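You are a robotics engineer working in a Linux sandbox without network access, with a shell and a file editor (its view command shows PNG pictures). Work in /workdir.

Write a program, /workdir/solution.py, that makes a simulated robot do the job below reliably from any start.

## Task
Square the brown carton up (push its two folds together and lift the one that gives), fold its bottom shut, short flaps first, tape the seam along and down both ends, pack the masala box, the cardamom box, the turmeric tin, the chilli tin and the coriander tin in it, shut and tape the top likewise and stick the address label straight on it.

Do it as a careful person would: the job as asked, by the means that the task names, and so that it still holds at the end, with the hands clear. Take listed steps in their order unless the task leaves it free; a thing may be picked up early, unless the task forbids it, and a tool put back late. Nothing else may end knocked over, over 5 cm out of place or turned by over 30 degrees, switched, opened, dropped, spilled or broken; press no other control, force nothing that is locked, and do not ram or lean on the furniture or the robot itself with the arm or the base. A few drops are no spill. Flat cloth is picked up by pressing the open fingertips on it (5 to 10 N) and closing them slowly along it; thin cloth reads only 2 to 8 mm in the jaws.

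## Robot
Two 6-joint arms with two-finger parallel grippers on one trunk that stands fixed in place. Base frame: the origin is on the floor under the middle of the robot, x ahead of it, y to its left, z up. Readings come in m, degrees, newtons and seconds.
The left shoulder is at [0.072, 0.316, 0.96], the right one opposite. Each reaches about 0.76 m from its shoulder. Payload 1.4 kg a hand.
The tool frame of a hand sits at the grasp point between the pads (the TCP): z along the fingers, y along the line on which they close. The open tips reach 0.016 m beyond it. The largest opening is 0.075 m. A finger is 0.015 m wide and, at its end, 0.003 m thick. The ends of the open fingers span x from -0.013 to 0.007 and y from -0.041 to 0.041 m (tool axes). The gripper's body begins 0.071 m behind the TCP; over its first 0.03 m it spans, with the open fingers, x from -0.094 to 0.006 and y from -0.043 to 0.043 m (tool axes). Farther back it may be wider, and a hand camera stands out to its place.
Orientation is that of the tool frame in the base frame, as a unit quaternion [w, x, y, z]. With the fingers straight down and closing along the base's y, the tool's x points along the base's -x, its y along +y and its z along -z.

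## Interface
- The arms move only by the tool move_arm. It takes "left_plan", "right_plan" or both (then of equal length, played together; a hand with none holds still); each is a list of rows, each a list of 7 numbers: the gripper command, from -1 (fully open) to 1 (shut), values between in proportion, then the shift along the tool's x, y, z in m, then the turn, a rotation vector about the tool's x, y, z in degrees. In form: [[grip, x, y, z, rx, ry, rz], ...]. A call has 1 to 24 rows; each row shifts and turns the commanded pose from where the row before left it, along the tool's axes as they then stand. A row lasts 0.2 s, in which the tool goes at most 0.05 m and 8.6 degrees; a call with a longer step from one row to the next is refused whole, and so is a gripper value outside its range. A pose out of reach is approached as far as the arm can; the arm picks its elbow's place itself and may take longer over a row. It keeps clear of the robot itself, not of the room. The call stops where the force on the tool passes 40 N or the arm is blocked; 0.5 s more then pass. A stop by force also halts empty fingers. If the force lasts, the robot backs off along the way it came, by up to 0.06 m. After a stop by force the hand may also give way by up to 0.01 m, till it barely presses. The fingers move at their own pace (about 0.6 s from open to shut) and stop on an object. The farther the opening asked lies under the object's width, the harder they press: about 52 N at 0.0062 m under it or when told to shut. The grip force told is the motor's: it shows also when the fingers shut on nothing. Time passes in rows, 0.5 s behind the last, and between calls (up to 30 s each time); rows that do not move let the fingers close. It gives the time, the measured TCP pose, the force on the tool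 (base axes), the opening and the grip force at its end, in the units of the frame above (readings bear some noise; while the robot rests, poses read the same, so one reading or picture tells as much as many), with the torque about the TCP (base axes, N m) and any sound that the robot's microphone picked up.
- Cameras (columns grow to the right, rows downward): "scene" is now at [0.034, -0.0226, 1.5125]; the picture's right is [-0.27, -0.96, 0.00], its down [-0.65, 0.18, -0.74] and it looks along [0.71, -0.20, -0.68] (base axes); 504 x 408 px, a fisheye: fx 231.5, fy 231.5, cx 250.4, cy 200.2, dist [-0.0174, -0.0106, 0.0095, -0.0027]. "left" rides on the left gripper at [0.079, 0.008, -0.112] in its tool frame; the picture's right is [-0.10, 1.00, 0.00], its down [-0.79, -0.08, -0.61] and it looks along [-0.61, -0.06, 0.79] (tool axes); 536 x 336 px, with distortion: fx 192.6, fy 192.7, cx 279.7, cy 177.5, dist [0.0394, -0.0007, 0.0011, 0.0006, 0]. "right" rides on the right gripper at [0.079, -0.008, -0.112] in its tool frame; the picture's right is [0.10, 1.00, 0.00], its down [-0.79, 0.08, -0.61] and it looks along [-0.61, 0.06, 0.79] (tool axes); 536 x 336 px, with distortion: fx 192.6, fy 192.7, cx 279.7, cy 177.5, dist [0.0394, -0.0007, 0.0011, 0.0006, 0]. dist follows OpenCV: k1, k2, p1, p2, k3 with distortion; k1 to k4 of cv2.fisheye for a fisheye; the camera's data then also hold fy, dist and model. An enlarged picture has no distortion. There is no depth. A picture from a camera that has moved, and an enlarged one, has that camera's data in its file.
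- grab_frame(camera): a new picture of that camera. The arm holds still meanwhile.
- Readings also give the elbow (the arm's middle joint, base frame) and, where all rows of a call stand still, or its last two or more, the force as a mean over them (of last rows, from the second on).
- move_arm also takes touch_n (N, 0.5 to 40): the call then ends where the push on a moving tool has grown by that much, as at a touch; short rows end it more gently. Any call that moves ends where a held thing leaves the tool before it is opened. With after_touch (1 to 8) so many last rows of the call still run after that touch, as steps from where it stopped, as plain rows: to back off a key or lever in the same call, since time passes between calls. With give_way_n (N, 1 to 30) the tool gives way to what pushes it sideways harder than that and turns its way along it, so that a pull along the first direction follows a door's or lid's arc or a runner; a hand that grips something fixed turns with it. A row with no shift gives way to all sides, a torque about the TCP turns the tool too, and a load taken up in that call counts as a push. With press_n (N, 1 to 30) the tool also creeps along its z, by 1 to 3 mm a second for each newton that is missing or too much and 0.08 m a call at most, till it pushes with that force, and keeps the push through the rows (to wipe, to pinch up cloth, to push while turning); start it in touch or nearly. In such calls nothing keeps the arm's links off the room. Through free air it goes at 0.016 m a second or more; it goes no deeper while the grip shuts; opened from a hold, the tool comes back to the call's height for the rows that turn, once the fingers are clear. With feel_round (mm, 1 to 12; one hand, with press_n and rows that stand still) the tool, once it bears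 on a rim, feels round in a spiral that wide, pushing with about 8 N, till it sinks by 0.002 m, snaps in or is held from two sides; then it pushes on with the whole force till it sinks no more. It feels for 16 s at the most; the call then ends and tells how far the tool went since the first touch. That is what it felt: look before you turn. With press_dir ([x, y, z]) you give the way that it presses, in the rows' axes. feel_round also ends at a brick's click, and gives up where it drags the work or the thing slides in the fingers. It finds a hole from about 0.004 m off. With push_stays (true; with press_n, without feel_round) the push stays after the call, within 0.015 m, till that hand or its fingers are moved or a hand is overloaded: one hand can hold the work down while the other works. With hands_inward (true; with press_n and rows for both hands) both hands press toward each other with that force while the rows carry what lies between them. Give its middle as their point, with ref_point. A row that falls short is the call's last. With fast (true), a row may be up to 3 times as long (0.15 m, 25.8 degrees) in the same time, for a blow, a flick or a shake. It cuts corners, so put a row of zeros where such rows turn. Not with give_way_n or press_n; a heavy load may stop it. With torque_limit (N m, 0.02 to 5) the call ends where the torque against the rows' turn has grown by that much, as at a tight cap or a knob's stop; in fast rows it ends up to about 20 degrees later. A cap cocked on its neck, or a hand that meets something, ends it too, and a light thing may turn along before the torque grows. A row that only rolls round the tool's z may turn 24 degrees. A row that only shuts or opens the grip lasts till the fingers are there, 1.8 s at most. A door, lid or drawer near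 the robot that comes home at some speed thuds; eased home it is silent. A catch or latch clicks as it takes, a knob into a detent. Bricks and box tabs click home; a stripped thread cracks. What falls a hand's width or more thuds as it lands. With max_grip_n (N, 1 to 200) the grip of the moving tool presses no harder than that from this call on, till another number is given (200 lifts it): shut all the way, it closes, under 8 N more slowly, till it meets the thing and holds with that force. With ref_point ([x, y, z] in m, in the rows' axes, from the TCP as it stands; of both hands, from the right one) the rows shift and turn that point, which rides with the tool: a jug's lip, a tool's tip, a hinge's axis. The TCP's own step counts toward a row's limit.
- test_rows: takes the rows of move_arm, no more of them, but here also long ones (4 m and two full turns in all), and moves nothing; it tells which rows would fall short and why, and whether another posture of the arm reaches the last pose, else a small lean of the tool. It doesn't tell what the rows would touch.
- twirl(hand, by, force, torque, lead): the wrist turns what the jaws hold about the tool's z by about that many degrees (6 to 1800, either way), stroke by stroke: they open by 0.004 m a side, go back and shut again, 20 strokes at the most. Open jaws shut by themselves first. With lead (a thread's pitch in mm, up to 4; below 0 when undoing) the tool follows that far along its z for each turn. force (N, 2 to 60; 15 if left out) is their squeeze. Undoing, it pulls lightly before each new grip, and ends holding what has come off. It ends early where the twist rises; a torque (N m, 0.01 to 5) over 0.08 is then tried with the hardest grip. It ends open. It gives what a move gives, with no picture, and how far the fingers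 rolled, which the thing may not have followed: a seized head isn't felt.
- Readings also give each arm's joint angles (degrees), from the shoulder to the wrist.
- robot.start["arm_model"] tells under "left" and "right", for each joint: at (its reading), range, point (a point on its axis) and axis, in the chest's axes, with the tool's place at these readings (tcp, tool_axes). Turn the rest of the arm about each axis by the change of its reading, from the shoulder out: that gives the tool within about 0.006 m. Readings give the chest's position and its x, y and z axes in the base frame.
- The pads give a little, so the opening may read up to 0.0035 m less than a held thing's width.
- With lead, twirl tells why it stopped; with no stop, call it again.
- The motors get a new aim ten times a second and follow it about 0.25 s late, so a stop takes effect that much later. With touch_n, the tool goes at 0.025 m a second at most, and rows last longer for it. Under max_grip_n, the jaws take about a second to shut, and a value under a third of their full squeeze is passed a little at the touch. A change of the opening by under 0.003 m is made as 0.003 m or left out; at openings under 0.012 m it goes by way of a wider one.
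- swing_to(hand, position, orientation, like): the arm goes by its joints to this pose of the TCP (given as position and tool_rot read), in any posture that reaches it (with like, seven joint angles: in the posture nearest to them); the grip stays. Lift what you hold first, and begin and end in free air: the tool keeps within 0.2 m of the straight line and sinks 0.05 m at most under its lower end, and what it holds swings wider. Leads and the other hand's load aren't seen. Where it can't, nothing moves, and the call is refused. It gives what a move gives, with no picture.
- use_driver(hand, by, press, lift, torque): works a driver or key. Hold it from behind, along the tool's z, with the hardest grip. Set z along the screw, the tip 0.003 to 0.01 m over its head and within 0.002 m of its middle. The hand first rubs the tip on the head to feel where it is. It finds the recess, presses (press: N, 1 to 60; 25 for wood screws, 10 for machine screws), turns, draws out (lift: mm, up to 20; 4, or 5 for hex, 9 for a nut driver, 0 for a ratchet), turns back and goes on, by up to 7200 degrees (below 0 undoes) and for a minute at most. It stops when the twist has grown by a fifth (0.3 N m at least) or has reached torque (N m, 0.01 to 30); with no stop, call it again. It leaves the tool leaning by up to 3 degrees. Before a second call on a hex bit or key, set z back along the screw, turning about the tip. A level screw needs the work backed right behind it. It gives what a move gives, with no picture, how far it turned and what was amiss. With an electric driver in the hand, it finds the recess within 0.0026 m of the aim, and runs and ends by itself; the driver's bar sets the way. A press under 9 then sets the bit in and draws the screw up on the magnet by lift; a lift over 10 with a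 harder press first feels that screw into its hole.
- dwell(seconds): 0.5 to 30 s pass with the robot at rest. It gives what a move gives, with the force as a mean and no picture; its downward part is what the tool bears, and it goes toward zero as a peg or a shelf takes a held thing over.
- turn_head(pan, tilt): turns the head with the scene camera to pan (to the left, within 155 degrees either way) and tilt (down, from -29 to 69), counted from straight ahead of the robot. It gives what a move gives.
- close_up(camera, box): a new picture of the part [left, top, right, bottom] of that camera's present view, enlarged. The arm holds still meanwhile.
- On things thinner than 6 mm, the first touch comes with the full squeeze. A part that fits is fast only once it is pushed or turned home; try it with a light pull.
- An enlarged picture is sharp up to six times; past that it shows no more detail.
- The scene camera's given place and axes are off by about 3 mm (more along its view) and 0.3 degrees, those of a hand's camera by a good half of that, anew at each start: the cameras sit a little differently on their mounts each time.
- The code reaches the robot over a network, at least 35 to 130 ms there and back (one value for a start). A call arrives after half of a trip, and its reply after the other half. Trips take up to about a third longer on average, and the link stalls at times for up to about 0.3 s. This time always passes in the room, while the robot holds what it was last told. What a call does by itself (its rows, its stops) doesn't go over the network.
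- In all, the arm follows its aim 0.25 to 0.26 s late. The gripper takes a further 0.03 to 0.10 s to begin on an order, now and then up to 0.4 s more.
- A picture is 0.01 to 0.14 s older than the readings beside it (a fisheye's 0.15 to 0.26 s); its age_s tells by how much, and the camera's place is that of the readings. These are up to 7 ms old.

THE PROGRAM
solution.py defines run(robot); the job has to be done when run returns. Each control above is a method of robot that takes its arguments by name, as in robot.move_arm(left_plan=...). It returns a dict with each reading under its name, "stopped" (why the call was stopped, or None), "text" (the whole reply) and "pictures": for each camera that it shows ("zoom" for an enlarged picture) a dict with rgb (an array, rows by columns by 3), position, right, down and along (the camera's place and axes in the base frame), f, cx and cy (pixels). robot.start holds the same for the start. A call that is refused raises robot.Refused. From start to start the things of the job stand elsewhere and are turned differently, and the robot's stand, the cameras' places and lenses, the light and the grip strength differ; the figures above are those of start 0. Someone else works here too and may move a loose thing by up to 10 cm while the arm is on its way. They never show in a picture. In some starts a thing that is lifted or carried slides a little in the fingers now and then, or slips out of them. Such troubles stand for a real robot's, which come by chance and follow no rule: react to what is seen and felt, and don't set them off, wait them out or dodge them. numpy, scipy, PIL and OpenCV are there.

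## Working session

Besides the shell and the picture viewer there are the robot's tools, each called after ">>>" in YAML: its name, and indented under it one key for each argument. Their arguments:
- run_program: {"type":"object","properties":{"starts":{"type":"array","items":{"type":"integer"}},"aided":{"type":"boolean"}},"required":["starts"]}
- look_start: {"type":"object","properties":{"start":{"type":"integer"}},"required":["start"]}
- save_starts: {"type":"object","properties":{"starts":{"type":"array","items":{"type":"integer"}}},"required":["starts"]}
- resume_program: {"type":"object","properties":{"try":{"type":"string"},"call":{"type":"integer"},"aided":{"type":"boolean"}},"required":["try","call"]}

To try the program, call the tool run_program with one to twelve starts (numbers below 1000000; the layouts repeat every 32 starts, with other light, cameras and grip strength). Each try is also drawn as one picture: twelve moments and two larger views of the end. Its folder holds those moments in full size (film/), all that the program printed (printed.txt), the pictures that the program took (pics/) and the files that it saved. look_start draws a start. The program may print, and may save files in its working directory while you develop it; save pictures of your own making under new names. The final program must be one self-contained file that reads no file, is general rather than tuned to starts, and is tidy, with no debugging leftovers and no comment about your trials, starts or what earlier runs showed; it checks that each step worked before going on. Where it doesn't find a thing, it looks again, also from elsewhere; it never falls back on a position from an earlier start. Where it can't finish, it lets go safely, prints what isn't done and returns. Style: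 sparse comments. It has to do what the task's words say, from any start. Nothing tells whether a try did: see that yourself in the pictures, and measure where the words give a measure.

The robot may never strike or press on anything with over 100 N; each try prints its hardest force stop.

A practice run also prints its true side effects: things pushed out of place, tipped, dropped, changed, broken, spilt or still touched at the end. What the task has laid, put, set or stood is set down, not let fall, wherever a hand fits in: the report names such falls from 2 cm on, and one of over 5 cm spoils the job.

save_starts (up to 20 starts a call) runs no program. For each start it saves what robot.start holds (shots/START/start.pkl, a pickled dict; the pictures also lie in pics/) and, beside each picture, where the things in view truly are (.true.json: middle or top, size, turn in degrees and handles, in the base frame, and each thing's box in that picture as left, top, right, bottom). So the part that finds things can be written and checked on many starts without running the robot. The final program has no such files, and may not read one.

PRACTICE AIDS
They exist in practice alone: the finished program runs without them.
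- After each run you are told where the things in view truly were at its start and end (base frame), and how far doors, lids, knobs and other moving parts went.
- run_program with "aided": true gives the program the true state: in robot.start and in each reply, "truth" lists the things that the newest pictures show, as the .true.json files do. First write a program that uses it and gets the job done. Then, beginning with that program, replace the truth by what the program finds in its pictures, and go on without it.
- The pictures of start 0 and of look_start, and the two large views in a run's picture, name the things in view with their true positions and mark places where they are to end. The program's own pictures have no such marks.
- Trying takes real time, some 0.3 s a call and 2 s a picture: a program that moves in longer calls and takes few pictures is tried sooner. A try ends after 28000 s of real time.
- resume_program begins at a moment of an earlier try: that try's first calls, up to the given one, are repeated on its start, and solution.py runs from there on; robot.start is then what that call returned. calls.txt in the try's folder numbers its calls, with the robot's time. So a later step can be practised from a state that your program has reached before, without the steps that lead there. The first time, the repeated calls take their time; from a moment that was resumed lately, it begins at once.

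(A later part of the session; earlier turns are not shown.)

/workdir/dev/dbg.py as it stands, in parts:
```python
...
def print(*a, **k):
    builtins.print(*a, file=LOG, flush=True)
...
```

```bash
cd /workdir; ./lg 068 deep | grep -v -E "^ (grip|put|drawn|touch)|^hover"
```

```text
#### /workdir/runs/068_start34
deep dict_values([(-0.001134650201830234), (0.0009002882860121852)])
 squeezed l t116 [0.354 0.344 0.753] e [ 4 30 -28] F [-4 23 7] gap 0.0
 squeezed r t116 [ 0.394 -0.031 0.782] e [-12 -80 -33] F [ 7 -19 2] gap 0.0
 truth: bbf=0 bc [0.374, 0.228, 0.742] -84.0 tilt 0 bw=168 lbf=0 ltf=0 lw=12 rbf=0 rtf=0 rw=12
 truth: bbf=0 bc [0.371, 0.227, 0.742] -85.0 tilt 0 bw=131 lbf=0 ltf=0 lw=49 rbf=0 rtf=0 rw=49
seen tube [ 0.376 0.155 5.25 33.45 ] err [-1. 3.] 0.2 None
 hooked l t157 [0.358 0.356 0.751] e [-1 -4 10] F [-1 5 9] gap 0.0
 hooked r t157 [0.369 0.15 0.89 ] e [0 0 0] F [-6 -8 -1] gap 42.2
 truth: bbf=0 bc [0.37, 0.233, 0.742] -85.0 tilt 0 btf=0 bw=153 fbf=0 ftf=0 lbf=0 ltf=0 lw=27
 over r t167 [0.356 0.19 0.827] e [0 0 0] F [1 0 2] gap 42.2
 truth: bbf=0 bc [0.371, 0.238, 0.742] -86.0 tilt 0 btf=0 bw=158 fbf=0 ftf=0 lbf=0 ltf=0 lw=22
seen tube [ 0.376 0.166 4.5 23.55 ] err [-0. 3.] 0.5 None
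 hooked l t216 [0.355 0.364 0.751] e [-7 -7 10] F [-3 6 12] gap 0.0
 hooked r t216 [0.367 0.157 0.891] e [-1 -2 4] F [1 1 0] gap 42.2
 truth: bbf=0 bc [0.37, 0.242, 0.742] -85.0 tilt 0 btf=0 bw=161 fbf=0 ftf=0 lbf=0 ltf=0 lw=19
 over r t226 [0.353 0.196 0.818] e [-1 0 5] F [0 0 2] gap 42.2
 truth: bbf=0 bc [0.37, 0.242, 0.742] -85.0 tilt 0 bw=161 fbf=0 ftf=0 lbf=0 ltf=0 lw=19 rw=19
 [t=236.8] right hand out of reach, approached as far as the arm can: row 14 (row 14: the arm would meet the robot's body; short by 0.007 m and 2.0 degrees)
UPSET overbend right hand out of reach, approached as far as the arm can
seen tube [ 0.376 0.17 5.175 19.638] err [-1. 2.] 0.2 None
 hooked l t257 [0.357 0.367 0.752] e [-3 -8 11] F [-4 -1 7] gap 0.0
 hooked r t257 [0.366 0.16 0.886] e [-2 -3 -1] F [-5 -7 -1] gap 42.2
 truth: bbf=0 bc [0.368, 0.251, 0.748] -84.0 tilt 4 btf=0 bw=162 fbf=0 ftf=0 lbf=0 ltf=0 lw=18
 over r t267 [0.354 0.196 0.801] e [ 1 -2 0] F [ 0 -1 2] gap 42.2
 truth: bbf=0 bc [0.369, 0.254, 0.742] -84.0 tilt 0 bw=168 fbf=0 ftf=0 lbf=0 ltf=0 lw=12 rw=12
seen tube [ 0.375 0.181 5.875 14.475] err [-2. 2.] -0.1 None
seen flat [0.379 0.181 7.375] err [2. 2.] 1.4 None
seen flat [ 0.383 0.134 -0.109] err [1. 0.] 0.9 None
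deep dict_values([(-0.001834650201830046), (-0.0005160032036815032)])
 squeezed l t343 [0.38 0.334 0.753] e [ 6 37 -34] F [-2 26 6] gap 0.0
 squeezed r t343 [ 0.388 -0.039 0.782] e [-25 -92 -40] F [ 4 -22 4] gap 0.0
 truth: bbf=0 bc [0.384, 0.218, 0.742] -89.0 tilt 0 bw=165 lbf=0 ltf=0 lw=15 rbf=0 rtf=0 rw=15
 truth: bc [0.38, 0.217, 0.742] -91.0 tilt 0 btf=0 bw=134 lbf=0 ltf=0 lw=46 rbf=0 rtf=0 rw=46
seen tube [ 0.379 0.144 0.066 32.062] err [-0. 2.] 1.1 None
 hooked l t382 [0.381 0.343 0.752] e [ 0 -7 10] F [2 6 8] gap 0.0
 hooked r t382 [0.377 0.144 0.893] e [3 1 1] F [-6 -7 -1] gap 41.5
 truth: bbf=0 bc [0.381, 0.219, 0.742] -90.0 tilt 0 btf=0 bw=154 fbf=0 ftf=0 lbf=0 ltf=0 lw=26
 over r t392 [0.364 0.178 0.81 ] e [ 2 -2 2] F [ 0 -1 2] gap 41.5
 truth: bbf=0 bc [0.382, 0.225, 0.742] -91.0 tilt 0 bw=164 fbf=0 ftf=0 lbf=0 ltf=0 lw=16 rw=16
seen tube [ 0.378 0.152 -1.034 17.988] err [-2. 2.] -0.0 None
FAILED square the carton does not stay square
 truth: bc [0.382, 0.225, 0.742] -91.0 tilt 0 lbf=0
#### /workdir/runs/068_start41
deep dict_values([(-0.0006346502018302891), (0.0016002882860123302)])
 squeezed l t130 [0.38 0.234 0.753] e [ 5 23 -22] F [-2 16 3] gap 0.0
 squeezed r t130 [ 0.403 -0.142 0.78 ] e [ -2 -54 -26] F [ 4 -16 0] gap 0.0
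 truth: bbf=0 bc [0.389, 0.115, 0.742] -87.0 tilt 0 btf=0 bw=169 ftf=0 lbf=0 ltf=0 lw=11
 truth: bbf=0 bc [0.387, 0.115, 0.742] -89.0 tilt 0 btf=0 bw=140 fbf=0 ftf=0 lbf=0 ltf=0 lw=40
seen tube [ 0.39 0.042 1.297 29.1 ] err [1. 3.] 0.3 None
 hooked l t167 [0.384 0.242 0.751] e [-1 -4 9] F [-1 6 9] gap 0.0
 hooked r t167 [0.39 0.049 0.901] e [6 8 7] F [-3 -4 3] gap 42.7
 truth: bbf=0 bc [0.387, 0.119, 0.743] -87.0 tilt 1 btf=0 bw=76 lbf=0 ltf=0 lw=104 rbf=0 rtf=0
 over r t176 [0.382 0.108 0.86 ] e [ 3 8 15] F [-3 -8 15] gap 42.3
 truth: bbf=0 bc [0.384, 0.115, 0.742] -88.0 tilt 0 btf=0 bw=45 fbf=0 ftf=0 lw=135 rbf=0 rtf=0
seen tube [ 0.39 0.042 2.822 83.375]
== square @91 t=187 cpu=7
parking [ 0.3 -0.21 -40. ] 3.58
gun hover (array([ 2., -2., 0.]), (0.0))
 gun r t199 [ 0.298 -0.302 0.765] e [-5 0 -1] F [-2 0 3] gap 21.8
 laid r t205 [ 0.224 -0.171 0.766] e [ 1 -2 1] F [-2 1 -1] gap 21.8
== park_gun @105 t=209 cpu=8
seen tube [ 0.39 0.043 2.872 83.113] err [1. 1.] -0.1 None
 TIGHT route right [ 0.032 -0.034 -0.034] take_flap
 flap r t232 [0.281 0.102 0.911] e [ 7 -2 20] F [-1 -2 5] gap 2.9
 set r t243 [ 0.417 -0.059 0.982] e [-1 -7 5] F [ 0 3 12] gap 2.6
 truth: bbf=2 bc [0.506, 0.063, 0.866] 154.0 tilt 90 btf=0 bw=104 fbf=0 lbf=0 lw=76 rbf=0 rw=76
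seen box [ 0.474 -0.002 154.844 26.7 -38.25 0.75 -25.5 ] err [2. 3.] 0.8 90
 truth: 
== stand_tube @123 t=255 cpu=11
 TIGHT route right [ 0.032 -0.009 -0.009] reach_flaps
 truth: bbf=-16 bc [0.53, 0.018, 0.866] 177.0 tilt 90 bw=167 fbf=-21 lbf=9 ltf=-1 lw=13 rbf=17 rw=13
 truth: bbf=-8 bc [0.49, 0.042, 0.938] 173.0 tilt 100 bw=145 fbf=-23 lbf=4 lw=35 rbf=11 rtf=0 rw=35
 truth: bbf=-4 bc [0.591, 0.144, 0.866] 124.0 tilt 89 bw=117 fbf=-11 lbf=1 ltf=0 lw=63 rbf=4 rw=63
 long l t299 [0.506 0.023 0.962] e [-5 -2 0] F [3 0 2] gap 0.0
 long r t299 [ 0.513 -0.048 0.93 ] e [4 2 1] F [0 0 1] gap 0.0
 truth: bbf=-4 bc [0.584, 0.129, 0.866] 129.0 tilt 90 btf=0 bw=117 fbf=-10 lbf=0 ltf=0 lw=63 rbf=4
 truth: bbf=-4 bc [0.57, 0.128, 0.866] 134.0 tilt 90 btf=0 bw=117 fbf=-10 lbf=0 ltf=0 lw=63 rbf=4
 shut l t317 [0.504 0.014 0.923] e [-4 -2 0] F [ 4 -1 0] gap 0.0
 shut r t317 [ 0.451 -0.031 0.928] e [-6 1 1] F [ 0 -1 2] gap 0.0
 truth: bbf=-4 bc [0.57, 0.127, 0.866] 134.0 tilt 90 btf=0 bw=117 fbf=-10 lbf=0 ltf=0 lw=63 rbf=4
seen box [ 0.553 0.098 163.344 90. 90. 56.15 44. ] err [35. 30.] 28.3 90
 truth: 
== shut_flaps @156 t=334 cpu=14
#### /workdir/runs/068_start53
deep dict_values([(0.004565349798169804), (0.0005002882860123403)])
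 squeezed l t201 [0.373 0.337 0.747] e [ 4 33 -27] F [-2 22 5] gap 0.0
 squeezed r t201 [ 0.399 -0.027 0.78 ] e [-13 -78 -37] F [ 8 -18 1] gap 0.0
 truth: bc [0.379, 0.219, 0.742] -85.0 tilt 0 btf=0 bw=171 lbf=0 ltf=0 lw=9 rbf=0 rtf=0
 truth: bbf=0 bc [0.383, 0.219, 0.742] -88.0 tilt 0 btf=0 bw=135 lbf=0 ltf=0 lw=45 rbf=0 rtf=0
seen tube [ 0.387 0.146 2.431 30.112] err [2. 3.] 0.4 None
 hooked l t242 [0.377 0.347 0.745] e [-3 -4 10] F [ 0 8 10] gap 0.0
 hooked r t242 [0.385 0.158 0.908] e [ 5 16 17] F [-3 -5 7] gap 42.8
 truth: bc [0.382, 0.222, 0.743] -86.0 tilt 1 btf=0 bw=76 lbf=0 ltf=0 lw=104 rbf=0 rtf=0 rw=104
 over r t252 [0.373 0.193 0.858] e [ 4 13 31] F [-2 -9 28] gap 41.8
 truth: bbf=0 bc [0.38, 0.198, 0.742] -86.0 tilt 0 btf=0 bw=45 fbf=0 ftf=0 rbf=0 rtf=0 rw=135
 [t=262.4] right hand out of reach, approached as far as the arm can: row 13 (row 13: the arm would meet the robot's body; short by 0.004 m and 1.0 degrees)
UPSET overbend right hand out of reach, approached as far as the arm can
seen tube [ 0.39 0.124 4.281 86.7 ] err [ 2. -3.] 0.3 None
== square @118 t=264 cpu=11
parking [ 0.495 -0.3 -65. ] 2.81
gun hover (array([2., 1., 0.]), (-3.9))
 gun r t274 [ 0.304 -0.2 0.765] e [ 1 1 -1] F [-1 -1 3] gap 21.7
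 laid r t281 [ 0.441 -0.229 0.767] e [-2 1 2] F [-1 0 -2] gap 21.7
== park_gun @131 t=284 cpu=12
seen tube [ 0.39 0.124 4.281 86.375] err [ 2. -3.] 0.3 None
 TIGHT route right [ 0.032 -0.029 -0.029] take_flap
 flap r t307 [0.277 0.195 0.915] e [ 5 4 24] F [-1 -2 5] gap 2.8
 set r t318 [ 0.412 -0.058 0.975] e [-5 -6 -2] F [3 4 3] gap 2.5
 truth: bbf=6 bc [0.501, 0.055, 0.869] 157.0 tilt 89 btf=0 bw=105 fbf=1 lbf=0 lw=75 rbf=0 rw=75
seen box [ 0.469 -0.003 168.281 7.35 4.5 -4.5 -12.75 ] err [-5. 9.] 12.3 90
 truth: 
== stand_tube @149 t=329 cpu=15
 truth: bbf=-2 bc [0.549, 0.026, 0.866] -161.0 tilt 90 btf=-2 bw=178 fbf=-3 lbf=3 lw=2 rbf=3 rw=2
 truth: bbf=0 bc [0.516, 0.05, 0.872] -153.0 tilt 85 bw=144 fbf=0 lbf=1 ltf=0 lw=36 rbf=1 rw=36
 [t=364.9] right hand out of reach, approached as far as the arm can: row 16 (row 16: joint 6 at its end (1 is at the shoulder); short by 0.01 m and 4.0 degrees)
FAILED shut_flaps right hand out of reach, approached as far as the arm can
 truth: bbf=0 bc [0.533, 0.036, 0.866] -154.0 tilt 90 bw=140 fbf=0 ftf=0 lbf=1 lw=40 rbf=1 rw=40
```

```bash
cd /workdir; ls runs/068_start41 runs/068_start41/film | head -70; cat dev/old/e32.py dev/old/e33.py dev/old/e34.py
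```

```text
runs/068_start41:
calls.txt
film
film.png
log.txt
mark_008_survey.pkl
mark_091_square.pkl
mark_105_park_gun.pkl
mark_123_stand_tube.pkl
mark_156_shut_flaps.pkl
p001_stages.pkl
p001_stages.png
p002_see_goods.pkl
p002_see_goods.png
p003_see_tools.pkl
p003_see_tools.png
p004_see_flat.pkl
p004_see_flat.png
p005_see_flat.pkl
p005_see_flat.png
p006_pick.pkl
p006_pick.png
p007_pick.pkl
p007_pick.png
p008_pick.pkl
p008_pick.png
p009_see_flat.pkl
p009_see_flat.png
p010_see_tube.pkl
p010_see_tube.png
p011_see_tube.pkl
p011_see_tube.png
p012_see_tools.pkl
p012_see_tools.png
p013_take_gun.pkl
p013_take_gun.png
p014_see_tube.pkl
p014_see_tube.png
p015_see_box.pkl
p015_see_box.png
p016_see_box.pkl
p016_see_box.png
pics
printed.txt
solution.py

runs/068_start41/film:
00_0s.png
01_12s.png
02_38s.png
03_55s.png
04_76s.png
05_99s.png
06_130s.png
07_159s.png
08_191s.png
09_228s.png
10_287s.png
11_334s.png
import os
def run(robot):
    b = Body(robot); L, R = b.L, b.R
    start = int(os.getcwd().split('start')[-1]); k = start // 32
    tl, trr = [(25, 8), (33, 8), (40, 8), (48, 8), (33, 0), (33, 14)][k % 6]
    b.head(0, 58); peek(b, vec(0.42, 0, 0.75), 100)
    w = thing(b, 'brown carton'); x, y = w['centre'][:2]
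    RL = rot(X, -tl) @ rot(Y, -5) @ down(); RR = rot(X, trr) @ rot(Y, -5) @ down()
    l = vec(x, y + 0.11 + 0.012, 0.74) - 0.015 * RL[:, 2]; r = vec(x, y - 0.26 - 0.014, 0.757)
    b.move({L: [(l + 0.1 * Z, RL, 1), (l + 0.024 * Z,)], R: [(r + 0.1 * Z, RR, 1), (r + 0.02 * Z,)]})
    b.settle(L, R)
    b.move({L: [L.loaded(l, RL, (-5 * Z, l))], R: [(r,)]}, step=0.005)
    b.go(R, R.cp + 0.022 * Y, step=0.008)
    def ang():
        w = thing(b, 'brown carton left wall') or thing(b, 'brown carton right wall')
        return w and w['now']
    def hold(F): return [L.loaded(l, RL, (-F * Y - (8 + 0.3 * F) * Z, l + 0.015 * RL[:, 2]))]
    tip = R.cp.copy()
    b.move({R: [R.loaded(tip, RR, (6 * Y, tip))], L: hold(6)}, step=0.005, turn=2)
    tip[1] = R.p[1] - R.trim[1]
    for F in (8, 11, 14, 17, 20, 23, 26, 29, 32, 35):
        why = b.move({R: [R.loaded(tip + 0.025 * Z, RR, (F * Y, tip))], L: hold(F)}, step=0.005, turn=2, rest=1)
        if ang() > 5 or why: break
    print('RES', start, tl, trr, F, 'R', R.p[1:], R.force[1:], 'L', L.p[1:], L.force[1:], ang(), thing(b, 'brown carton')['foot_top_z'], why)
def run(robot):
    b = Body(robot); L, R = b.L, b.R
    b.head(0, 58); peek(b, vec(0.42, 0, 0.75), 130); truthblocks(b)
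    at = vec(-0.085, -0.0178, -0.003)
    take_gun(b, vec(0.438, -0.281, 0.769), 2, at, down()); lay_gun(b, vec(0.42, -0.6, 0.769), -30, at, down())
    b.travel({L: (vec(0.415, 0.24, 0.84), rot(X, -30) @ down(), 1), R: (vec(0.415, -0.21, 0.84), down(), 1)})
    b.move({L: [(vec(0.415, 0.23, 0.775),)], R: [(vec(0.415, -0.205, 0.775),)]})
    trial(b, 33, 0, y=0.078)
    for tl in (10, 22, 33, 44, 55): trial(b, tl, -4)
    for trr in (-12, 4): trial(b, 33, trr)
    for dn in (3, 18): trial(b, 33, -4, dn=dn)
    for hr in (0.002, 0.004, 0.006, 0.008): trial(b, 33, 28, hr=hr)
    for hl in (0.001, 0.002, 0.003): trial(b, 25, -4, hl=hl)
import json
def run(robot):
    b = Body(robot); L, R = b.L, b.R
    b.blocks['unknown'] = [(vec(0.6, 0, 0.76), np.eye(3), vec(0.8, 1.5, 0.14)), (vec(0.8, 0, 0.87), np.eye(3), vec(0.14, 0.5, 0.26))]
    b.travel({a: (vec(0.04, 0.58 * a.side, 0.99), down(95 * a.side), -1) for a in (L, R)})
    b.head(0, 58); v = b.frame('scene'); save(v, 'all'); T = {}
    for name, p, half in (('left', (0.42, 0.33, 0.76), 100), ('mid', (0.4, 0.02, 0.74), 85), ('right', (0.4, -0.37, 0.78), 85)):
        zoomat(b, vec(*p), half, name, view=v); T.update({t['name']: t for t in b.truth})
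    json.dump(T, open('truth.json', 'w'))
    b.head(150, 0)
```

View /workdir/runs/068_start41/film.png

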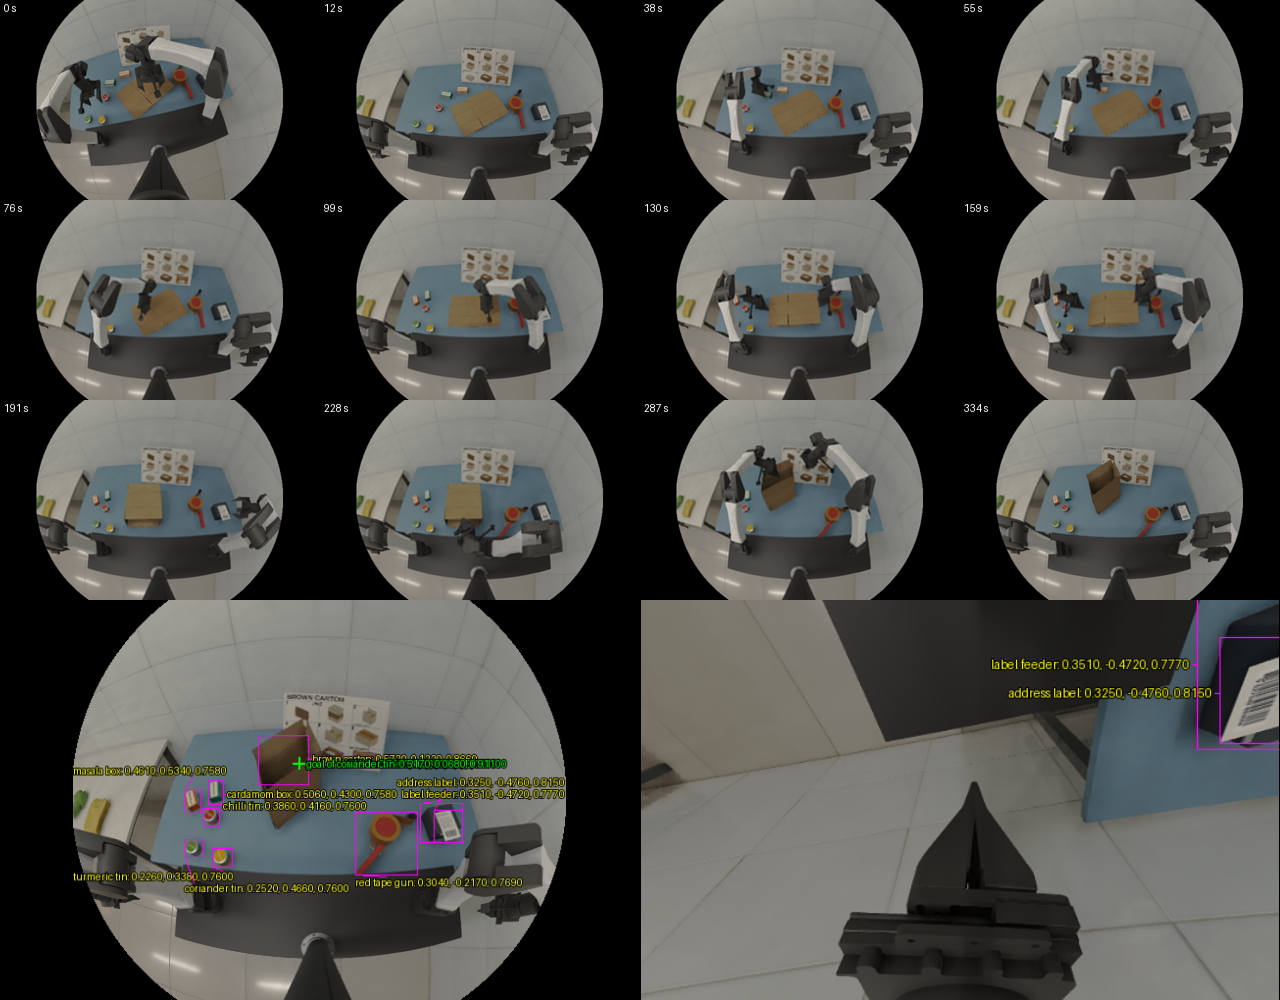

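```bash
cd /workdir/dev/old; for f in e13 e14 e15 e16 e17 e18; do echo "##### $f"; cat $f.py; done | cut -c1-220; ls ../../runs | tr '\n' ' '
```

```text
##### e13
def run(robot):
    b = Body(robot); L, R = b.L, b.R
    s = 30
    def Rg(F):
        z = F @ rot(Z, s) @ X; return tool(z, -np.cross(F @ Z, z))
    R0 = Rg(rot(Y, 25)); g = vec(0.298, 0.03, 0.897)
    b.move({R: [(vec(0.26, -0.1, 1.02),)], L: [(vec(0.33, 0.36, 1.0), down())]})
    b.move({R: b.arc(R, g - 0.06 * R0[:, 2], R0)}); b.go(R, grip=-0.3)
    b.go(R, g, step=0.01)
    b.go(R, grip=1)
    b.go(R, g + 0.13 * Z, Rg(rot(Y, 45)), step=0.015)
    e = vec(0.35 + 0.079, 0.0, 0.984)
    b.move({R: b.arc(R, e + 0.04 * Z, Rg(rot(Y, 88)))}, step=0.015, turn=4)
    b.go(R, e, step=0.008); peek(b, (0.35, 0.0, 0.9))
    b.go(R, grip=0); b.go(R, R.cp + vec(0, -0.03, 0.05)); b.move({R: b.arc(R, vec(0.3, -0.2, 1.02), down())}); peek(b, (0.35, 0.0, 0.9))
    def hinge(name):
        t = thing(b, 'brown carton %s bottom flap' % name); print(t); return np.array(t['pivot'])
    hr, hl = hinge('right'), hinge('left')
    u = unit(hl - hr); w = np.cross(u, Z)
    def tip(arm, a, r=0.056):
        h, d = (hl, -u) if arm is L else (hr, u)
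        Rt = rot(w, -12 * arm.side) @ rot(Y, -8) @ down(np.degrees(np.arctan2(w[1], w[0])))
        a = np.radians(a)
        return h + r * (np.sin(a) * d + np.cos(a) * Z) + 0.008 * (np.sin(a) * Z - np.cos(a) * d) - 0.014 * Rt[:, 2] - 0.02 * w, Rt, 1
    b.move({a: [(tip(a, -30)[0] + 0.04 * Z - 0.02 * Y * -a.side, tip(a, -30)[1], 1), tip(a, -30)] for a in (L, R)}, step=0.02)
    for top in (45, 90, 140):
        b.move({k: [tip(k, a) for a in np.linspace(-15, top, top // 12)] for k in (L, R)}, step=0.015, rest=2); st(b, top); peek(b, (0.35, 0.0, 0.9))
        b.move({k: [tip(k, a) for a in np.linspace(top, -20, 6)] for k in (L, R)}, step=0.015); peek(b, (0.35, 0.0, 0.9))
##### e14
def run(robot):
    b = Body(robot); L, R = b.L, b.R
    b.move({a: [(a.p + vec(0, a.side * 0.06, 0.05),)] for a in (L, R)}); b.move({R: b.arc(R, vec(0.3, -0.25, 1.02), down())})
    peek(b, (0.38, 0.02, 0.9)); c, t, n = frame(b); print(c, t, n)
    def grip(c, n, dz=0):
        t = np.cross(Z, n); z = unit(-Z - 0.6 * t)
        return c + 0.075 * n + vec(0, 0, 0.975 + dz), tool(z, t)
    p, Rg = grip(c, n)
    b.move({L: b.arc(L, p - 0.06 * Rg[:, 2], Rg)}); b.go(L, grip=-0.3)
    b.go(L, p, step=0.01); b.go(L, grip=1)
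    C = vec(0.40, 0.03, 0)
    way = [grip(c + (C - c) * s, rot(Z, 1 + 62 * s) @ X, 0.015) for s in np.linspace(0, 1, 8)]
    b.move({L: way + [grip(C, rot(Z, 63) @ X, -0.002)]}, step=0.012, turn=5)
    b.go(L, grip=-0.3); b.go(L, L.cp - 0.06 * L.cR[:, 2]); b.go(L, L.cp + 0.12 * Y)
    peek(b, (0.38, 0.02, 0.9)); c, t, n = frame(b); print(c, t, n)
    def tip(arm, a, r=0.057):
        d = -arm.side * n; h = c - 0.075 * d + 0.917 * Z
        Rt = tool(-Z + 0.65 * d - (0.35 if arm is L else 0.0) * t, t)
        a = np.radians(a)
        return h + r * (np.sin(a) * d + np.cos(a) * Z) + 0.006 * (np.sin(a) * Z - np.cos(a) * d) - 0.014 * Rt[:, 2], Rt, 1
    for a in (L, R): print([round(solve(a, *tip(a, k)[:2])[1]) for k in (-25, 0, 45, 90)])
    b.move({a: b.arc(a, *tip(a, -25)[:2]) for a in (L, R)}); b.move({a: [tip(a, -25)] for a in (L, R)})
    last = -25
    for top in (30, 65, 90, 100):
        b.move({k: [tip(k, a) for a in np.linspace(last, top, 4)] for k in (L, R)}, step=0.01, rest=2); st(b, top); peek(b, (0.4, 0.03, 0.9)); last = top
    b.move({k: [tip(k, a) for a in np.linspace(top, 10, 6)] for k in (L, R)}, step=0.015); peek(b, (0.4, 0.03, 0.9))
##### e15
def run(robot):
    b = Body(robot); L, R = b.L, b.R
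    peek(b, (0.35, 0.0, 0.9))
    def hinge(name):
        t = thing(b, 'brown carton %s bottom flap' % name); return np.array(t['pivot'])
    hr, hl = hinge('right'), hinge('left')
    u = unit(hl - hr); w = np.cross(u, Z)
    def tip(arm, a, r=0.056):
        h, d = (hl, -u) if arm is L else (hr, u)
        Rt = tool(-Z + d * np.tan(np.radians(np.interp(a, (0, 100, 150), (40, 35, 17)))), -d)
        a = np.radians(a)
        return h + r * (np.sin(a) * d + np.cos(a) * Z) + 0.008 * (np.sin(a) * Z - np.cos(a) * d) - 0.014 * Rt[:, 2], Rt, 1
    b.move({k: [tip(k, a) for a in (-20, 20, 40)] for k in (L, R)}, step=0.015)
    for top, wait in ((125, 30), (125, 0), (125, 0), (155, 0), (170, 0), (185, 0)):
        if b.move({k: [tip(k, a) for a in np.linspace(50, top, top // 12)] for k in (L, R)}, step=0.015, rest=3): break
        st(b, top)
        if wait: b.take(robot.dwell(seconds=wait)); st(b, top)
        peek(b, (0.35, 0.0, 0.9))
        b.move({k: [tip(k, a) for a in np.linspace(top, 40, 6)] for k in (L, R)}, step=0.015); peek(b, (0.35, 0.0, 0.9))
    b.take(robot.dwell(seconds=30)); peek(b, (0.35, 0.0, 0.9))
##### e16
def run(robot):
    b = Body(robot); L, R = b.L, b.R
    c, t, n = vec(0.394, 0.016, 0), rot(Z, 152) @ X, rot(Z, 62) @ X
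    g = thing(b, 'red tape gun'); print(g)
    gc = np.array(g['centre']); G = rot(Z, g['yaw'])
    h = gc + G @ GP
    b.travel({R: (h + 0.1 * Z, G @ GR, -1)}); b.go(R, h + 0.05 * Z, step=0.015); b.settle(R); st(b, 'over', R); save(b.frame('right'), 'right')
    b.go(R, h, step=0.01); st(b, 'at', R); b.go(R, grip=1); st(b, 'regrasp', R); gunerr(b)
    b.go(R, R.cp + 0.12 * Z - 0.03 * Y, step=0.02); gunerr(b)
    top = c + 0.919 * Z
    r0 = top - 0.17 * t - 0.05 * Z
    b.travel({R: gpose(r0 - 0.12 * n, t, -10)}); b.go(R, *gpose(r0, t, -10), step=0.015, rest=2); st(b, 'up', R); b.settle(R); st(b, 'up', R); gunerr(b)
    RL = tool(-Z - 0.6 * t, t); pl = top + 0.06 * t - 0.014 * RL[:, 2]
    b.travel({L: (pl + 0.08 * Z, RL, opening(0.06))}); b.settle(L)
    b.move({L: [L.loaded(pl, RL, -14 * Z)]}, step=0.01, rest=2); st(b, 'pin', L)
    peek(b, top - 0.05 * t + 0.05 * Z, 90); save(b.frame('left'), 'left'); save(b.frame('right'), 'right')
##### e17
def run(robot):
    b = Body(robot); L, R = b.L, b.R
    c, t, n = vec(0.394, 0.017, 0), rot(Z, 152) @ X, rot(Z, 62) @ X
    top = c + 0.919 * Z + 0.010 * n - 0.005 * t + 0.002 * Z
    b.go(L, L.cp + 0.003 * Z, rest=2)
    T = Tape(b, top, t); play = T.play
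    play((-0.124, -0.05, 2, 0, 0), (-0.124, -0.05, 5, 0, 0), (-0.124, -0.025, 4, -2, 0), (-0.124, -0.005, 1.5, -2, 0), (-0.122, 0.016, 0, -2, 5), (-0.10, 0.016, 2, 0, 12), (-0.1, 0.012, 1, 7, 12), (-0.06, 0.012, 2, 7, 12
    peek(b, top - 0.05 * t, 40)
    b.go(L, L.cp + 0.06 * Z + 0.02 * t, step=0.01); L.resync()
    z = unit(-Z - 1.4 * n - 0.4 * t); RL = tool(z, -Z); pl = c + 0.919 * Z + 0.06 * n - 0.014 * z
    b.move({L: [(L.cp + 0.1 * n,)]}); b.travel({L: (pl + 0.03 * Z + 0.03 * n, RL, opening(0.04))}); b.go(L, pl + 0.02 * Z); b.settle(L)
    b.move({L: [L.loaded(pl, RL, -14 * Z)]}, step=0.008, rest=2); st(b, 'side', L)
    play((0.0, 0.012, 2, 7, 20), (0.085, 0.012, 2, 7, 30))
    peek(b, top + 0.05 * t, 60)
    play((0.105, 0.012, 2, 3, 40), (0.135, 0.012, 2, 0, 50), (0.15, -0.02, 1, 1, 55), (0.124, -0.05, 0, 2, 60), (0.124, -0.05, -4, 2, 60))
    peek(b, top + 0.05 * t, 60)
##### e18
def run(robot):
    b = Body(robot); L, R = b.L, b.R
    c, t, n = vec(0.394, 0.017, 0), rot(Z, 152) @ X, rot(Z, 62) @ X
    top = c + 0.919 * Z + 0.010 * n - 0.005 * t + 0.002 * Z
    T = Tape(b, top, t); play = T.play
    sp, sR = T.at(0.0, 0.012, 2, 7, 20); R.trim = vec(0.008, 0.007, 0.016) * 0
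    R.cp, R.cR = R.sent = sp, sR
    b.go(L, L.cp + 0.05 * Z + 0.02 * n, step=0.01); L.resync()
    z = unit(-Z - 0.9 * n - 0.5 * t)
    b.travel({L: (top + 0.11 * n + 0.09 * Z + 0.0 * t, tool(z, -Z), -1)})
    v = b.frame('left'); save(v, 'left')
    def look(tag): zoomat(b, top + 0.02 * t + 0.01 * Z, 55, tag, cam='left', view=v)
    look('a')
    play((0.0, 0.03, 1, 0, 20)); look('lift')
    play((0.025, 0.03, 1, 0, 20)); look('air')
    play((0.025, 0.012, 1, 7, 20)); look('land')
    play((0.05, 0.012, 1.5, 2, 20)); look('2N')
    play((0.075, 0.012, 1.5, 4, 20)); look('4N')
    for g in (0, -20, -35, -45, -55): play((0.075, 0.012, 1, 5, g))
    look('tilt')
    play((0.1, 0.05, 1, 0, -45)); look('off')
003_start1 004_start4 005_start4 006_start4 007_start4 008_start4 009_start4 010_start4 011_start28 012_start28 013_start28 014_start28 015_start28 016_start28 017_start28 018_start28 019_start28 020_start28 021_start28 022_start28 023_start28 024_start28 025_start28 026_start28 027_start28 028_start28 029_start28 030_start28 031_start28 032_start28 033_start28 034_start28 035_start28 036_start28 037_start28 038_start28 039_start28 040_start28 041_start28 042_start28 043_start28 044_start28 045_start28 046_start28 047_start28 048_start28 049_start28 050_start28 051_start28 052_start28 053_start28 054_start28 055_start28 056_start28 057_start28 058_start28 059_start28 060_start28 061_start124 061_start156 061_start188 061_start28 061_start60 061_start92 062_start92 063_start32 063_start33 063_start34 063_start37 063_start41 063_start45 063_start47 063_start49 063_start53 063_start56 063_start61 063_start63 064_start28 064_start32 064_start53 065_start32 065_start53 066_start32 066_start41 066_start53 067_start34 067_start41 067_start53 068_start34 068_start41 068_start53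 
```

View /workdir/runs/068_start41/p015_see_box.png

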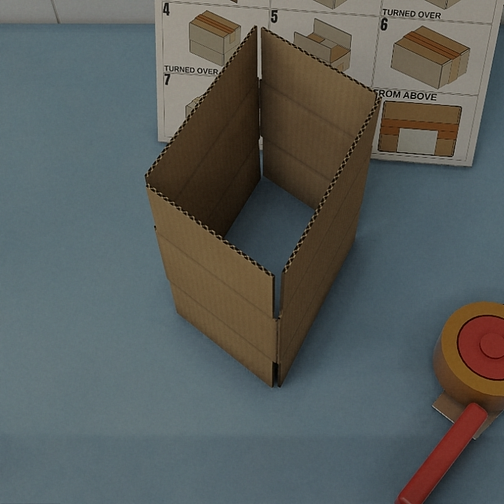

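```bash
cd /workdir/runs; for r in 018 019 020 021 022 023 024 025 026; do echo "## $r: $(grep -c . ${r}_start28/printed.txt) lines; $(grep -A3 'def run' ${r}_start28/solution.py | tail -2 | cut -c1-110 | tr '\n' ' ')"; grep -E "wall|lw=" ${r}_start28/printed.txt | cut -c1-260 | sed 's/brown carton //g' | tail -7; done
```

```text
## 018: 2 lines;     GP, GR = vec(-0.047, -0.0178, -0.004), tool(-Z, X)     t = rot(Z, 100) @ X 
## 019: 27 lines;     b.head(0, 58)     RL = rot(X, -40) @ rot(Y, -5) @ down(); RR = rot(X, 5) @ rot(Y, -5) @ down() 
   truth: bbf=0; [0.414, 0.122, 0.742] yaw -89.0 tilt 0; bw=178; lbf=0; ltf=0; lw=2; rbf=-0; rw=2
## 020: 17 lines;     b.head(0, 58)     RL = rot(X, -40) @ rot(Y, -5) @ down(); RR = rot(X, 5) @ rot(Y, -5) @ down() 
   truth: bbf=0; [0.414, 0.122, 0.742] yaw -89.0 tilt 0; bw=178; lbf=0; ltf=0; lw=2; rbf=-0; rw=2
## 021: 21 lines;     b.head(0, 58)     x = 0.405 
   truth: bbf=0; [0.416, 0.08, 0.742] yaw -90.0 tilt 0; bw=178; lbf=0; ltf=0; lw=2; rbf=-0; rw=2
   truth: [0.415, 0.095, 0.742] yaw -91.0 tilt 0; bw=148; fbf=0; lbf=-0; ltf=-0; lw=32; rbf=-0; rw=32
   truth: [0.415, 0.095, 0.742] yaw -91.0 tilt 0; fbf=0; lbf=-0; ltf=-0; lw=32; rbf=-0; rtf=-0; rw=32
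   truth: bbf=-0; [0.415, 0.095, 0.742] yaw -91.0 tilt 0; btf=-0; bw=102; lbf=-0; lw=78; rbf=-0; rtf=-0; rw=78
   truth: [0.406, 0.049, 0.742] yaw -90.0 tilt 0; bw=97; lbf=-0; ltf=-0; lw=83; rbf=-0; rtf=-0; rw=83
## 022: 10 lines;     s = 30     def Rg(F): 
   truth: bbf=1; [0.407, 0.05, 0.742] yaw -90.0 tilt 0; btf=-0; bw=92; fbf=1; lbf=-0; lw=88; rbf=-0; rw=88
   truth: bbf=-20; [0.414, 0.055, 0.742] yaw -92.0 tilt 0; btf=0; bw=93; fbf=1; lbf=-0; lw=87; rbf=-0; rw=87
   truth: bbf=-6; [0.281, 0.049, 0.829] yaw -91.0 tilt 39; btf=0; bw=94; fbf=1; lbf=-0; lw=86; rbf=-0; rw=86
   truth: bbf=-7; [0.438, 0.066, 0.87] yaw -180.0 tilt 72; btf=0; bw=94; fbf=1; lbf=-0; lw=86; rbf=-0; rw=86
   truth: bbf=12; [0.433, 0.075, 0.871] yaw 177.0 tilt 90; btf=0; bw=82; fbf=1; lbf=-0; lw=98; rbf=-0; rw=98
   truth: bbf=-7; [0.44, 0.086, 0.869] yaw 178.0 tilt 90; btf=-4; bw=83; fbf=1; lbf=-0; lw=97; rbf=-0; rw=97
## 023: 18 lines;     b.go(R, R.p + vec(-0.025, -0.012, -0.004), rot(X, 18) @ rot(Y, -3) @ R.R, step=0.008)     peek(b, (0.42, 0.03, 0.9)) 
   truth: bbf=-12; [0.441, 0.101, 0.904] yaw 178.0 tilt 103; btf=-1; bw=92; fbf=1; lbf=-0; lw=88; rbf=-0; rw=88
   truth: bbf=-9; [0.488, 0.09, 0.903] yaw 179.0 tilt 107; btf=2; bw=117; fbf=2; lbf=-1; lw=63; rbf=2; rw=63
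   truth: bbf=-12; [0.479, 0.095, 0.898] yaw 179.0 tilt 104; btf=1; bw=114; fbf=-1; lbf=-1; lw=66; rbf=2; rw=66
## 024: 16 lines;     s = 30     def Rg(F): 
   truth: bbf=-4; [0.27, 0.022, 0.866] yaw -90.0 tilt 90; bw=95; fbf=1; lbf=0; lw=85; rbf=-0; rtf=-0; rw=85
   truth: bbf=-4; [0.268, 0.017, 0.866] yaw -90.0 tilt 90; bw=95; fbf=1; lbf=23; ltf=-0; lw=85; rbf=22; rw=85
   truth: bbf=-4; [0.273, 0.016, 0.866] yaw -89.0 tilt 90; fbf=1; lbf=8; ltf=-0; lw=85; rbf=8; rtf=-0; rw=85
   truth: bbf=-5; [0.271, 0.015, 0.866] yaw -89.0 tilt 90; bw=93; fbf=-3; lbf=80; ltf=-0; lw=87; rbf=79; rw=87
   truth: bbf=-5; [0.276, 0.015, 0.866] yaw -89.0 tilt 90; fbf=-1; lbf=41; ltf=-0; lw=87; rbf=40; rtf=-0; rw=87
   truth: [0.275, 0.015, 0.866] yaw -89.0 tilt 90; bw=93; fbf=-2; lbf=133; ltf=-0; lw=87; rbf=133; rtf=-0; rw=87
   truth: bbf=-5; [0.278, 0.015, 0.866] yaw -89.0 tilt 90; fbf=-2; lbf=71; ltf=-0; lw=87; rbf=71; rtf=-0; rw=87
## 025: 25 lines;     b.move({R: b.arc(R, vec(0.3, -0.25, 1.02), down())})     peek(b, (0.38, 0.02, 0.9)); c, t, n = frame(b); print(c, t, n) 
   truth: bbf=-4; [0.361, -0.046, 0.866] yaw -28.0 tilt 90; btf=1; bw=93; fbf=-1; lbf=71; lw=87; rbf=71
   truth: bbf=8; [0.36, -0.05, 0.866] yaw -30.0 tilt 90; bw=90; fbf=8; ftf=0; lbf=71; lw=90; rbf=71; rw=90
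   truth: bbf=8; [0.36, -0.051, 0.866] yaw -30.0 tilt 90; bw=90; fbf=8; ftf=1; lbf=71; lw=90; rbf=71; rw=90
   truth: bbf=8; [0.359, -0.053, 0.866] yaw -30.0 tilt 90; bw=90; fbf=3; ftf=2; lbf=71; lw=90; rbf=71; rw=90
   truth: bbf=2; [0.36, -0.051, 0.866] yaw -29.0 tilt 90; btf=1; bw=91; fbf=2; ftf=0; lbf=71; lw=89; rbf=71
   truth: bbf=2; [0.36, -0.051, 0.866] yaw -29.0 tilt 90; btf=1; bw=91; fbf=2; ftf=0; lbf=71; lw=89; rbf=71
   truth: bbf=2; [0.36, -0.05, 0.866] yaw -29.0 tilt 90; btf=2; bw=91; fbf=2; ftf=-1; lbf=71; lw=89; rbf=71
## 026: 3 lines;     peek(b, (0.35, 0.0, 0.9))     def hinge(name): 
   truth: bbf=-5; [0.278, 0.015, 0.866] yaw -89.0 tilt 90; fbf=-2; lbf=71; ltf=-0; lw=87; rbf=71; rtf=-0; rw=87
   truth: bbf=-5; [0.278, 0.015, 0.866] yaw -89.0 tilt 90; bw=93; fbf=-2; lbf=103; lw=87; rbf=108; rtf=-0; rw=87
```

```bash
cd /workdir/runs; sed -n '/^def run/,$p' 021_start28/solution.py | cut -c1-230; cut -c1-200 021_start28/printed.txt | sed 's/brown carton //g'; cut -c1-200 022_start28/printed.txt | sed 's/brown carton //g' | head -5;  cut -c1-200 024_start28/printed.txt | sed 's/brown carton //g' | head -5; cut -c1-200 026_start28/printed.txt | sed 's/brown carton //g'
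```

```text
def run(robot):
    b = Body(robot); L, R = b.L, b.R
    b.head(0, 58)
    x = 0.405
    RL = rot(X, -40) @ rot(Y, -5) @ down(); RR = rot(X, 8) @ rot(Y, -5) @ down()
    l = vec(x, 0.212, 0.751)
    b.move({L: [(l + 0.1 * Z, RL, 1), (l + 0.024 * Z,)], R: [(vec(x, -0.199, 0.86), RR, 1), (vec(x, -0.199, 0.775),)]})
    b.move({L: [(l,)], R: [(vec(x, -0.199, 0.757),)]}, step=0.005)
    b.go(R, R.cp + 0.02 * Y, step=0.008); tr(b, 'now', 'brown carton')
    def ang():
        w = thing(b, 'brown carton left wall') or thing(b, 'brown carton right wall')
        return w and w['now']
    def hold(F): return [L.loaded(l, RL, -F * Y - (8 + 0.3 * F) * Z)]
    tip = R.cp.copy()
    b.move({R: [R.loaded(tip, RR, 8 * Y)], L: hold(8)}, step=0.005, turn=2)
    tip[1] = R.p[1]
    for F in (12, 18, 22, 26, 30):
        b.move({R: [R.loaded(tip + 0.025 * Z, RR, F * Y)], L: hold(F)}, step=0.005, turn=2, rest=1)
        print(F, 'R', R.p[1:], R.force[1:], 'L', L.p[1:], L.force[1:], ang(), thing(b, 'brown carton')['foot_top_z'])
        if ang() > 5: break
    def fold(th):
        a = np.radians(th); return tip + vec(0, 0.15 * (1 - np.cos(a)), 0.15 * np.sin(a) - 0.005)
    for th in (25, 45, 70, 85):
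        b.move({R: [R.loaded(fold(th), RR, 5 * Y)], L: hold(5)}, step=0.008, turn=3, rest=1)
        print(th, 'R', R.p[1:], R.force[1:], 'L', L.p[1:], L.force[1:], ang(), thing(b, 'brown carton')['foot_top_z'])
    b.move({R: [(fold(60), RR), (fold(40),), (fold(20) - 0.02 * Y,)], L: hold(2)}, step=0.01); tr(b, 'now', 'brown carton')
    zoomat(b, vec(0.4, 0.05, 0.8), 70, 'free'); tr(b, 'now', 'brown carton', truth=b.truth)
    c = thing(b, 'brown carton')['centre']; th0 = ang()
    B = vec(x, c[1] - 0.11, 0.7435)
    RF = rot(X, 15) @ rot(Y, -10) @ down()
    def corner(th):
        a = np.radians(th); return B + vec(0, -0.15 * np.cos(a) - 0.002, 0.15 * np.sin(a) + 0.003)
    def hook(th, dz=0.0):
        return corner(th) - 0.0045 * RF[:, 2] + 0.02 * RF[:, 1] + dz * Z
    b.move({R: [(R.cp + 0.08 * Z,), (hook(th0, 0.03) - 0.01 * Y, RF, opening(0.04)), (hook(th0) - 0.01 * Y,)]}, step=0.015)
    for th in (45, 65, 85):
        b.move({R: [R.loaded(hook(th), RF, 3 * Y - (th - 45) / 8 * Z)], L: hold(3)}, step=0.008, turn=3, rest=1)
        print(th, 'R', R.p[1:], R.force[1:], 'L', L.p[1:], L.force[1:], ang(), thing(b, 'brown carton')['centre'])
    b.move({L: [(l + vec(0, 0.04, 0.04), RL), (l + vec(0, 0.12, 0.18),)]}); tr(b, 'now', 'brown carton')
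    for th in (105, 125, 145):
        b.move({R: [R.loaded(hook(th), RF, 2 * Y - 5 * Z)]}, step=0.008, turn=3, rest=1)
        zoomat(b, vec(0.4, 0.1, 0.8), 70, 'over'); b.last['truth'] = b.truth
        print(th, 'R', R.p[1:], R.force[1:], ang(), thing(b, 'brown carton')['centre'])
    b.move({R: [(hook(120), RF), (hook(95, 0.005),), (hook(75, 0.01),), (hook(75, 0.06) - 0.15 * Y,)]}, step=0.01)
    zoomat(b, vec(0.4, 0.05, 0.8), 70, 'free'); tr(b, 'now', 'brown carton', truth=b.truth)
   truth: bbf=0; [0.416, 0.08, 0.742] yaw -90.0 tilt 0; bw=178; lbf=0; ltf=0; lw=2; rbf=-0; rw=2
12 R [-0.1594  0.7798] [-12.1  -3.2] L [0.2117 0.7497] [11.5  8.6] 2.0 [0.74, 0.755]
18 R [-0.1571  0.7824] [-16.3   1. ] L [0.2116 0.7499] [16.9 11.9] 2.0 [0.74, 0.757]
22 R [-0.156   0.7827] [-19.3   1.3] L [0.2112 0.75  ] [18.6  9.6] 2.0 [0.74, 0.757]
26 R [-0.1544  0.7831] [-22.8  -0.7] L [0.2104 0.7502] [21.6 12.2] 2.0 [0.74, 0.757]
30 R [-0.1525  0.7828] [-25.2   0.5] L [0.2093 0.7503] [26.4 13.4] 10.4 [0.74, 0.744]
25 R [-0.1501  0.8133] [-5.7 -0.9] L [0.2143 0.7494] [8.3 8.7] 21.7 [0.74, 0.745]
45 R [-0.1231  0.8556] [-7.5 -0.4] L [0.2144 0.7494] [7.1 7.5] 41.7 [0.74, 0.744]
70 R [-0.0569  0.896 ] [-4.5  0.7] L [0.2144 0.7494] [6.8 8.9] 73.8 [0.74, 0.745]
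85 R [-0.0143  0.9048] [-5.8 -0.8] L [0.2144 0.7494] [7.2 8.7] 89.9 [0.742, 0.747]
   truth: [0.415, 0.095, 0.742] yaw -91.0 tilt 0; bw=148; fbf=0; lbf=-0; ltf=-0; lw=32; rbf=-0; rw=32
   truth: [0.415, 0.095, 0.742] yaw -91.0 tilt 0; fbf=0; lbf=-0; ltf=-0; lw=32; rbf=-0; rtf=-0; rw=32
45 R [-0.1083  0.8607] [-5.2  2.1] L [0.215  0.7494] [4.1 7.4] 37.5 [0.415, 0.095, 0.742]
65 R [-0.0681  0.8934] [-8.7  7.5] L [0.215  0.7493] [4.3 7.4] 58.1 [0.415, 0.095, 0.742]
85 R [-0.0203  0.9111] [-6.6 20.6] L [0.2151 0.7493] [5.1 7.4] 78.0 [0.415, 0.095, 0.743]
   truth: bbf=-0; [0.415, 0.095, 0.742] yaw -91.0 tilt 0; btf=-0; bw=102; lbf=-0; lw=78; rbf=-0; rtf=-0; rw=78
105 R [0.06   0.9106] [-1.4  7.5] 111.6 [0.415, 0.095, 0.742]
125 R [0.098 0.881] [-4.3  1.5] 134.1 [0.414, 0.08, 0.742]
   [t=50.3] STOP stopped in row 8 (right hand): the force on the tool passed its limit at 41 N (the readings are from after the stop); the commanded pose is now the measured one
145 R [0.1046 0.8761] [2.4 9.6] 135.0 [0.414, 0.079, 0.742]
   truth: [0.406, 0.049, 0.742] yaw -90.0 tilt 0; bw=97; lbf=-0; ltf=-0; lw=83; rbf=-0; rtf=-0; rw=83
   truth: bbf=1; [0.407, 0.05, 0.742] yaw -90.0 tilt 0; btf=-0; bw=92; fbf=1; lbf=-0; lw=88; rbf=-0; rw=88
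grip r t 68.8 p [0.302  0.0313 0.9246] e [ 4.   1.3 27.6] [ 4.7 -0.6  0.4] F [-1.3  -0.77  6.17] gap 0.0026 58.4  
   truth: bbf=-20; [0.414, 0.055, 0.742] yaw -92.0 tilt 0; btf=0; bw=93; fbf=1; lbf=-0; lw=87; rbf=-0; rw=87
   truth: bbf=-6; [0.281, 0.049, 0.829] yaw -91.0 tilt 39; btf=0; bw=94; fbf=1; lbf=-0; lw=86; rbf=-0; rw=86
hang r t 79.0 p [ 0.4155 -0.0473  1.0302] e [-4.5  1.7  5.2] [-1.5 -0.  -1. ] F [-4.37 -4.38 -4.27] gap 0.0026 58.3  
   truth: bbf=-2; [0.27, 0.025, 0.872] yaw -91.0 tilt 90; btf=0; bw=95; fbf=1; lbf=-0; lw=85; rbf=-0; rw=85
   truth: bbf=-4; [0.27, 0.022, 0.866] yaw -90.0 tilt 90; bw=95; fbf=1; lbf=0; lw=85; rbf=-0; rtf=-0; rw=85
{'name': 'right bottom flap', 'centre': [0.345, -0.096, 0.951], 'handles': [[0.321, -0.094, 0.981]], 'moves': 'turns', 'axis': [-1.0, 0.09, 0.0], 'pivot': [0.345, -0.096, 0.913], 'now': -
{'name': 'left bottom flap', 'centre': [0.347, 0.127, 0.951], 'handles': [[0.371, 0.125, 0.981]], 'moves': 'turns', 'axis': [1.0, -0.09, 0.0], 'pivot': [0.347, 0.127, 0.913], 'now': 0.0, 
45 l t 89.0 p [0.3213 0.1086 0.9707] e [-3.5 12.5 -1.1] [-3.   0.4  1.7] F [-2.23  6.85  2.49] gap 0.0 44.9  
   truth: bbf=-5; [0.278, 0.015, 0.866] yaw -89.0 tilt 90; fbf=-2; lbf=71; ltf=-0; lw=87; rbf=71; rtf=-0; rw=87
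   [t=112.0] STOP stopped in row 11 (left hand): the arm was blocked (hand on something outside); the commanded pose is now the measured one
   truth: bbf=-5; [0.278, 0.015, 0.866] yaw -89.0 tilt 90; bw=93; fbf=-2; lbf=103; lw=87; rbf=108; rtf=-0; rw=87
```

```bash
cd /workdir/runs; python3 - <<'E'
import pickle, glob
for f in sorted(glob.glob('06[678]*/p*_see_tube.pkl')):
    T = pickle.load(open(f, 'rb'))['truth'] or []
    d = {t['name'].replace('brown carton ', ''): t for t in T if 'carton' in t['name']}
    print(f, {k: (t.get('now'), t.get('centre')) for k, t in d.items() if k in ('back wall', 'left wall', 'right wall', 'back bottom flap')})
E
```

```text
066_start32/p008_see_tube.pkl {}
066_start32/p009_see_tube.pkl {}
066_start41/p010_see_tube.pkl {}
066_start41/p011_see_tube.pkl {}
066_start53/p010_see_tube.pkl {}
066_start53/p012_see_tube.pkl {}
066_start53/p014_see_tube.pkl {}
066_start53/p016_see_tube.pkl {}
067_start34/p011_see_tube.pkl {}
067_start34/p013_see_tube.pkl {'back bottom flap': (0.0, [0.271, 0.261, 0.868]), 'left wall': (54.7, [0.39, 0.394, 0.806])}
067_start34/p016_see_tube.pkl {'back bottom flap': (0.0, [0.271, 0.261, 0.868]), 'left wall': (54.7, [0.39, 0.394, 0.806])}
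067_start34/p017_see_tube.pkl {'back bottom flap': (0.0, [0.271, 0.261, 0.868]), 'left wall': (54.7, [0.39, 0.394, 0.806])}
067_start34/p019_see_tube.pkl {'back bottom flap': (0.0, [0.271, 0.261, 0.868]), 'left wall': (54.7, [0.39, 0.394, 0.806])}
067_start41/p010_see_tube.pkl {}
067_start41/p011_see_tube.pkl {}
067_start41/p014_see_tube.pkl {}
067_start53/p011_see_tube.pkl {}
067_start53/p012_see_tube.pkl {}
067_start53/p013_see_tube.pkl {}
067_start53/p016_see_tube.pkl {}
067_start53/p017_see_tube.pkl {'left wall': (57.8, [0.374, 0.339, 0.808])}
068_start34/p009_see_tube.pkl {}
068_start34/p010_see_tube.pkl {}
068_start34/p012_see_tube.pkl {}
068_start34/p013_see_tube.pkl {}
068_start34/p016_see_tube.pkl {}
068_start34/p017_see_tube.pkl {}
068_start41/p010_see_tube.pkl {}
068_start41/p011_see_tube.pkl {}
068_start41/p014_see_tube.pkl {}
068_start53/p013_see_tube.pkl {}
068_start53/p014_see_tube.pkl {}
068_start53/p017_see_tube.pkl {}
```

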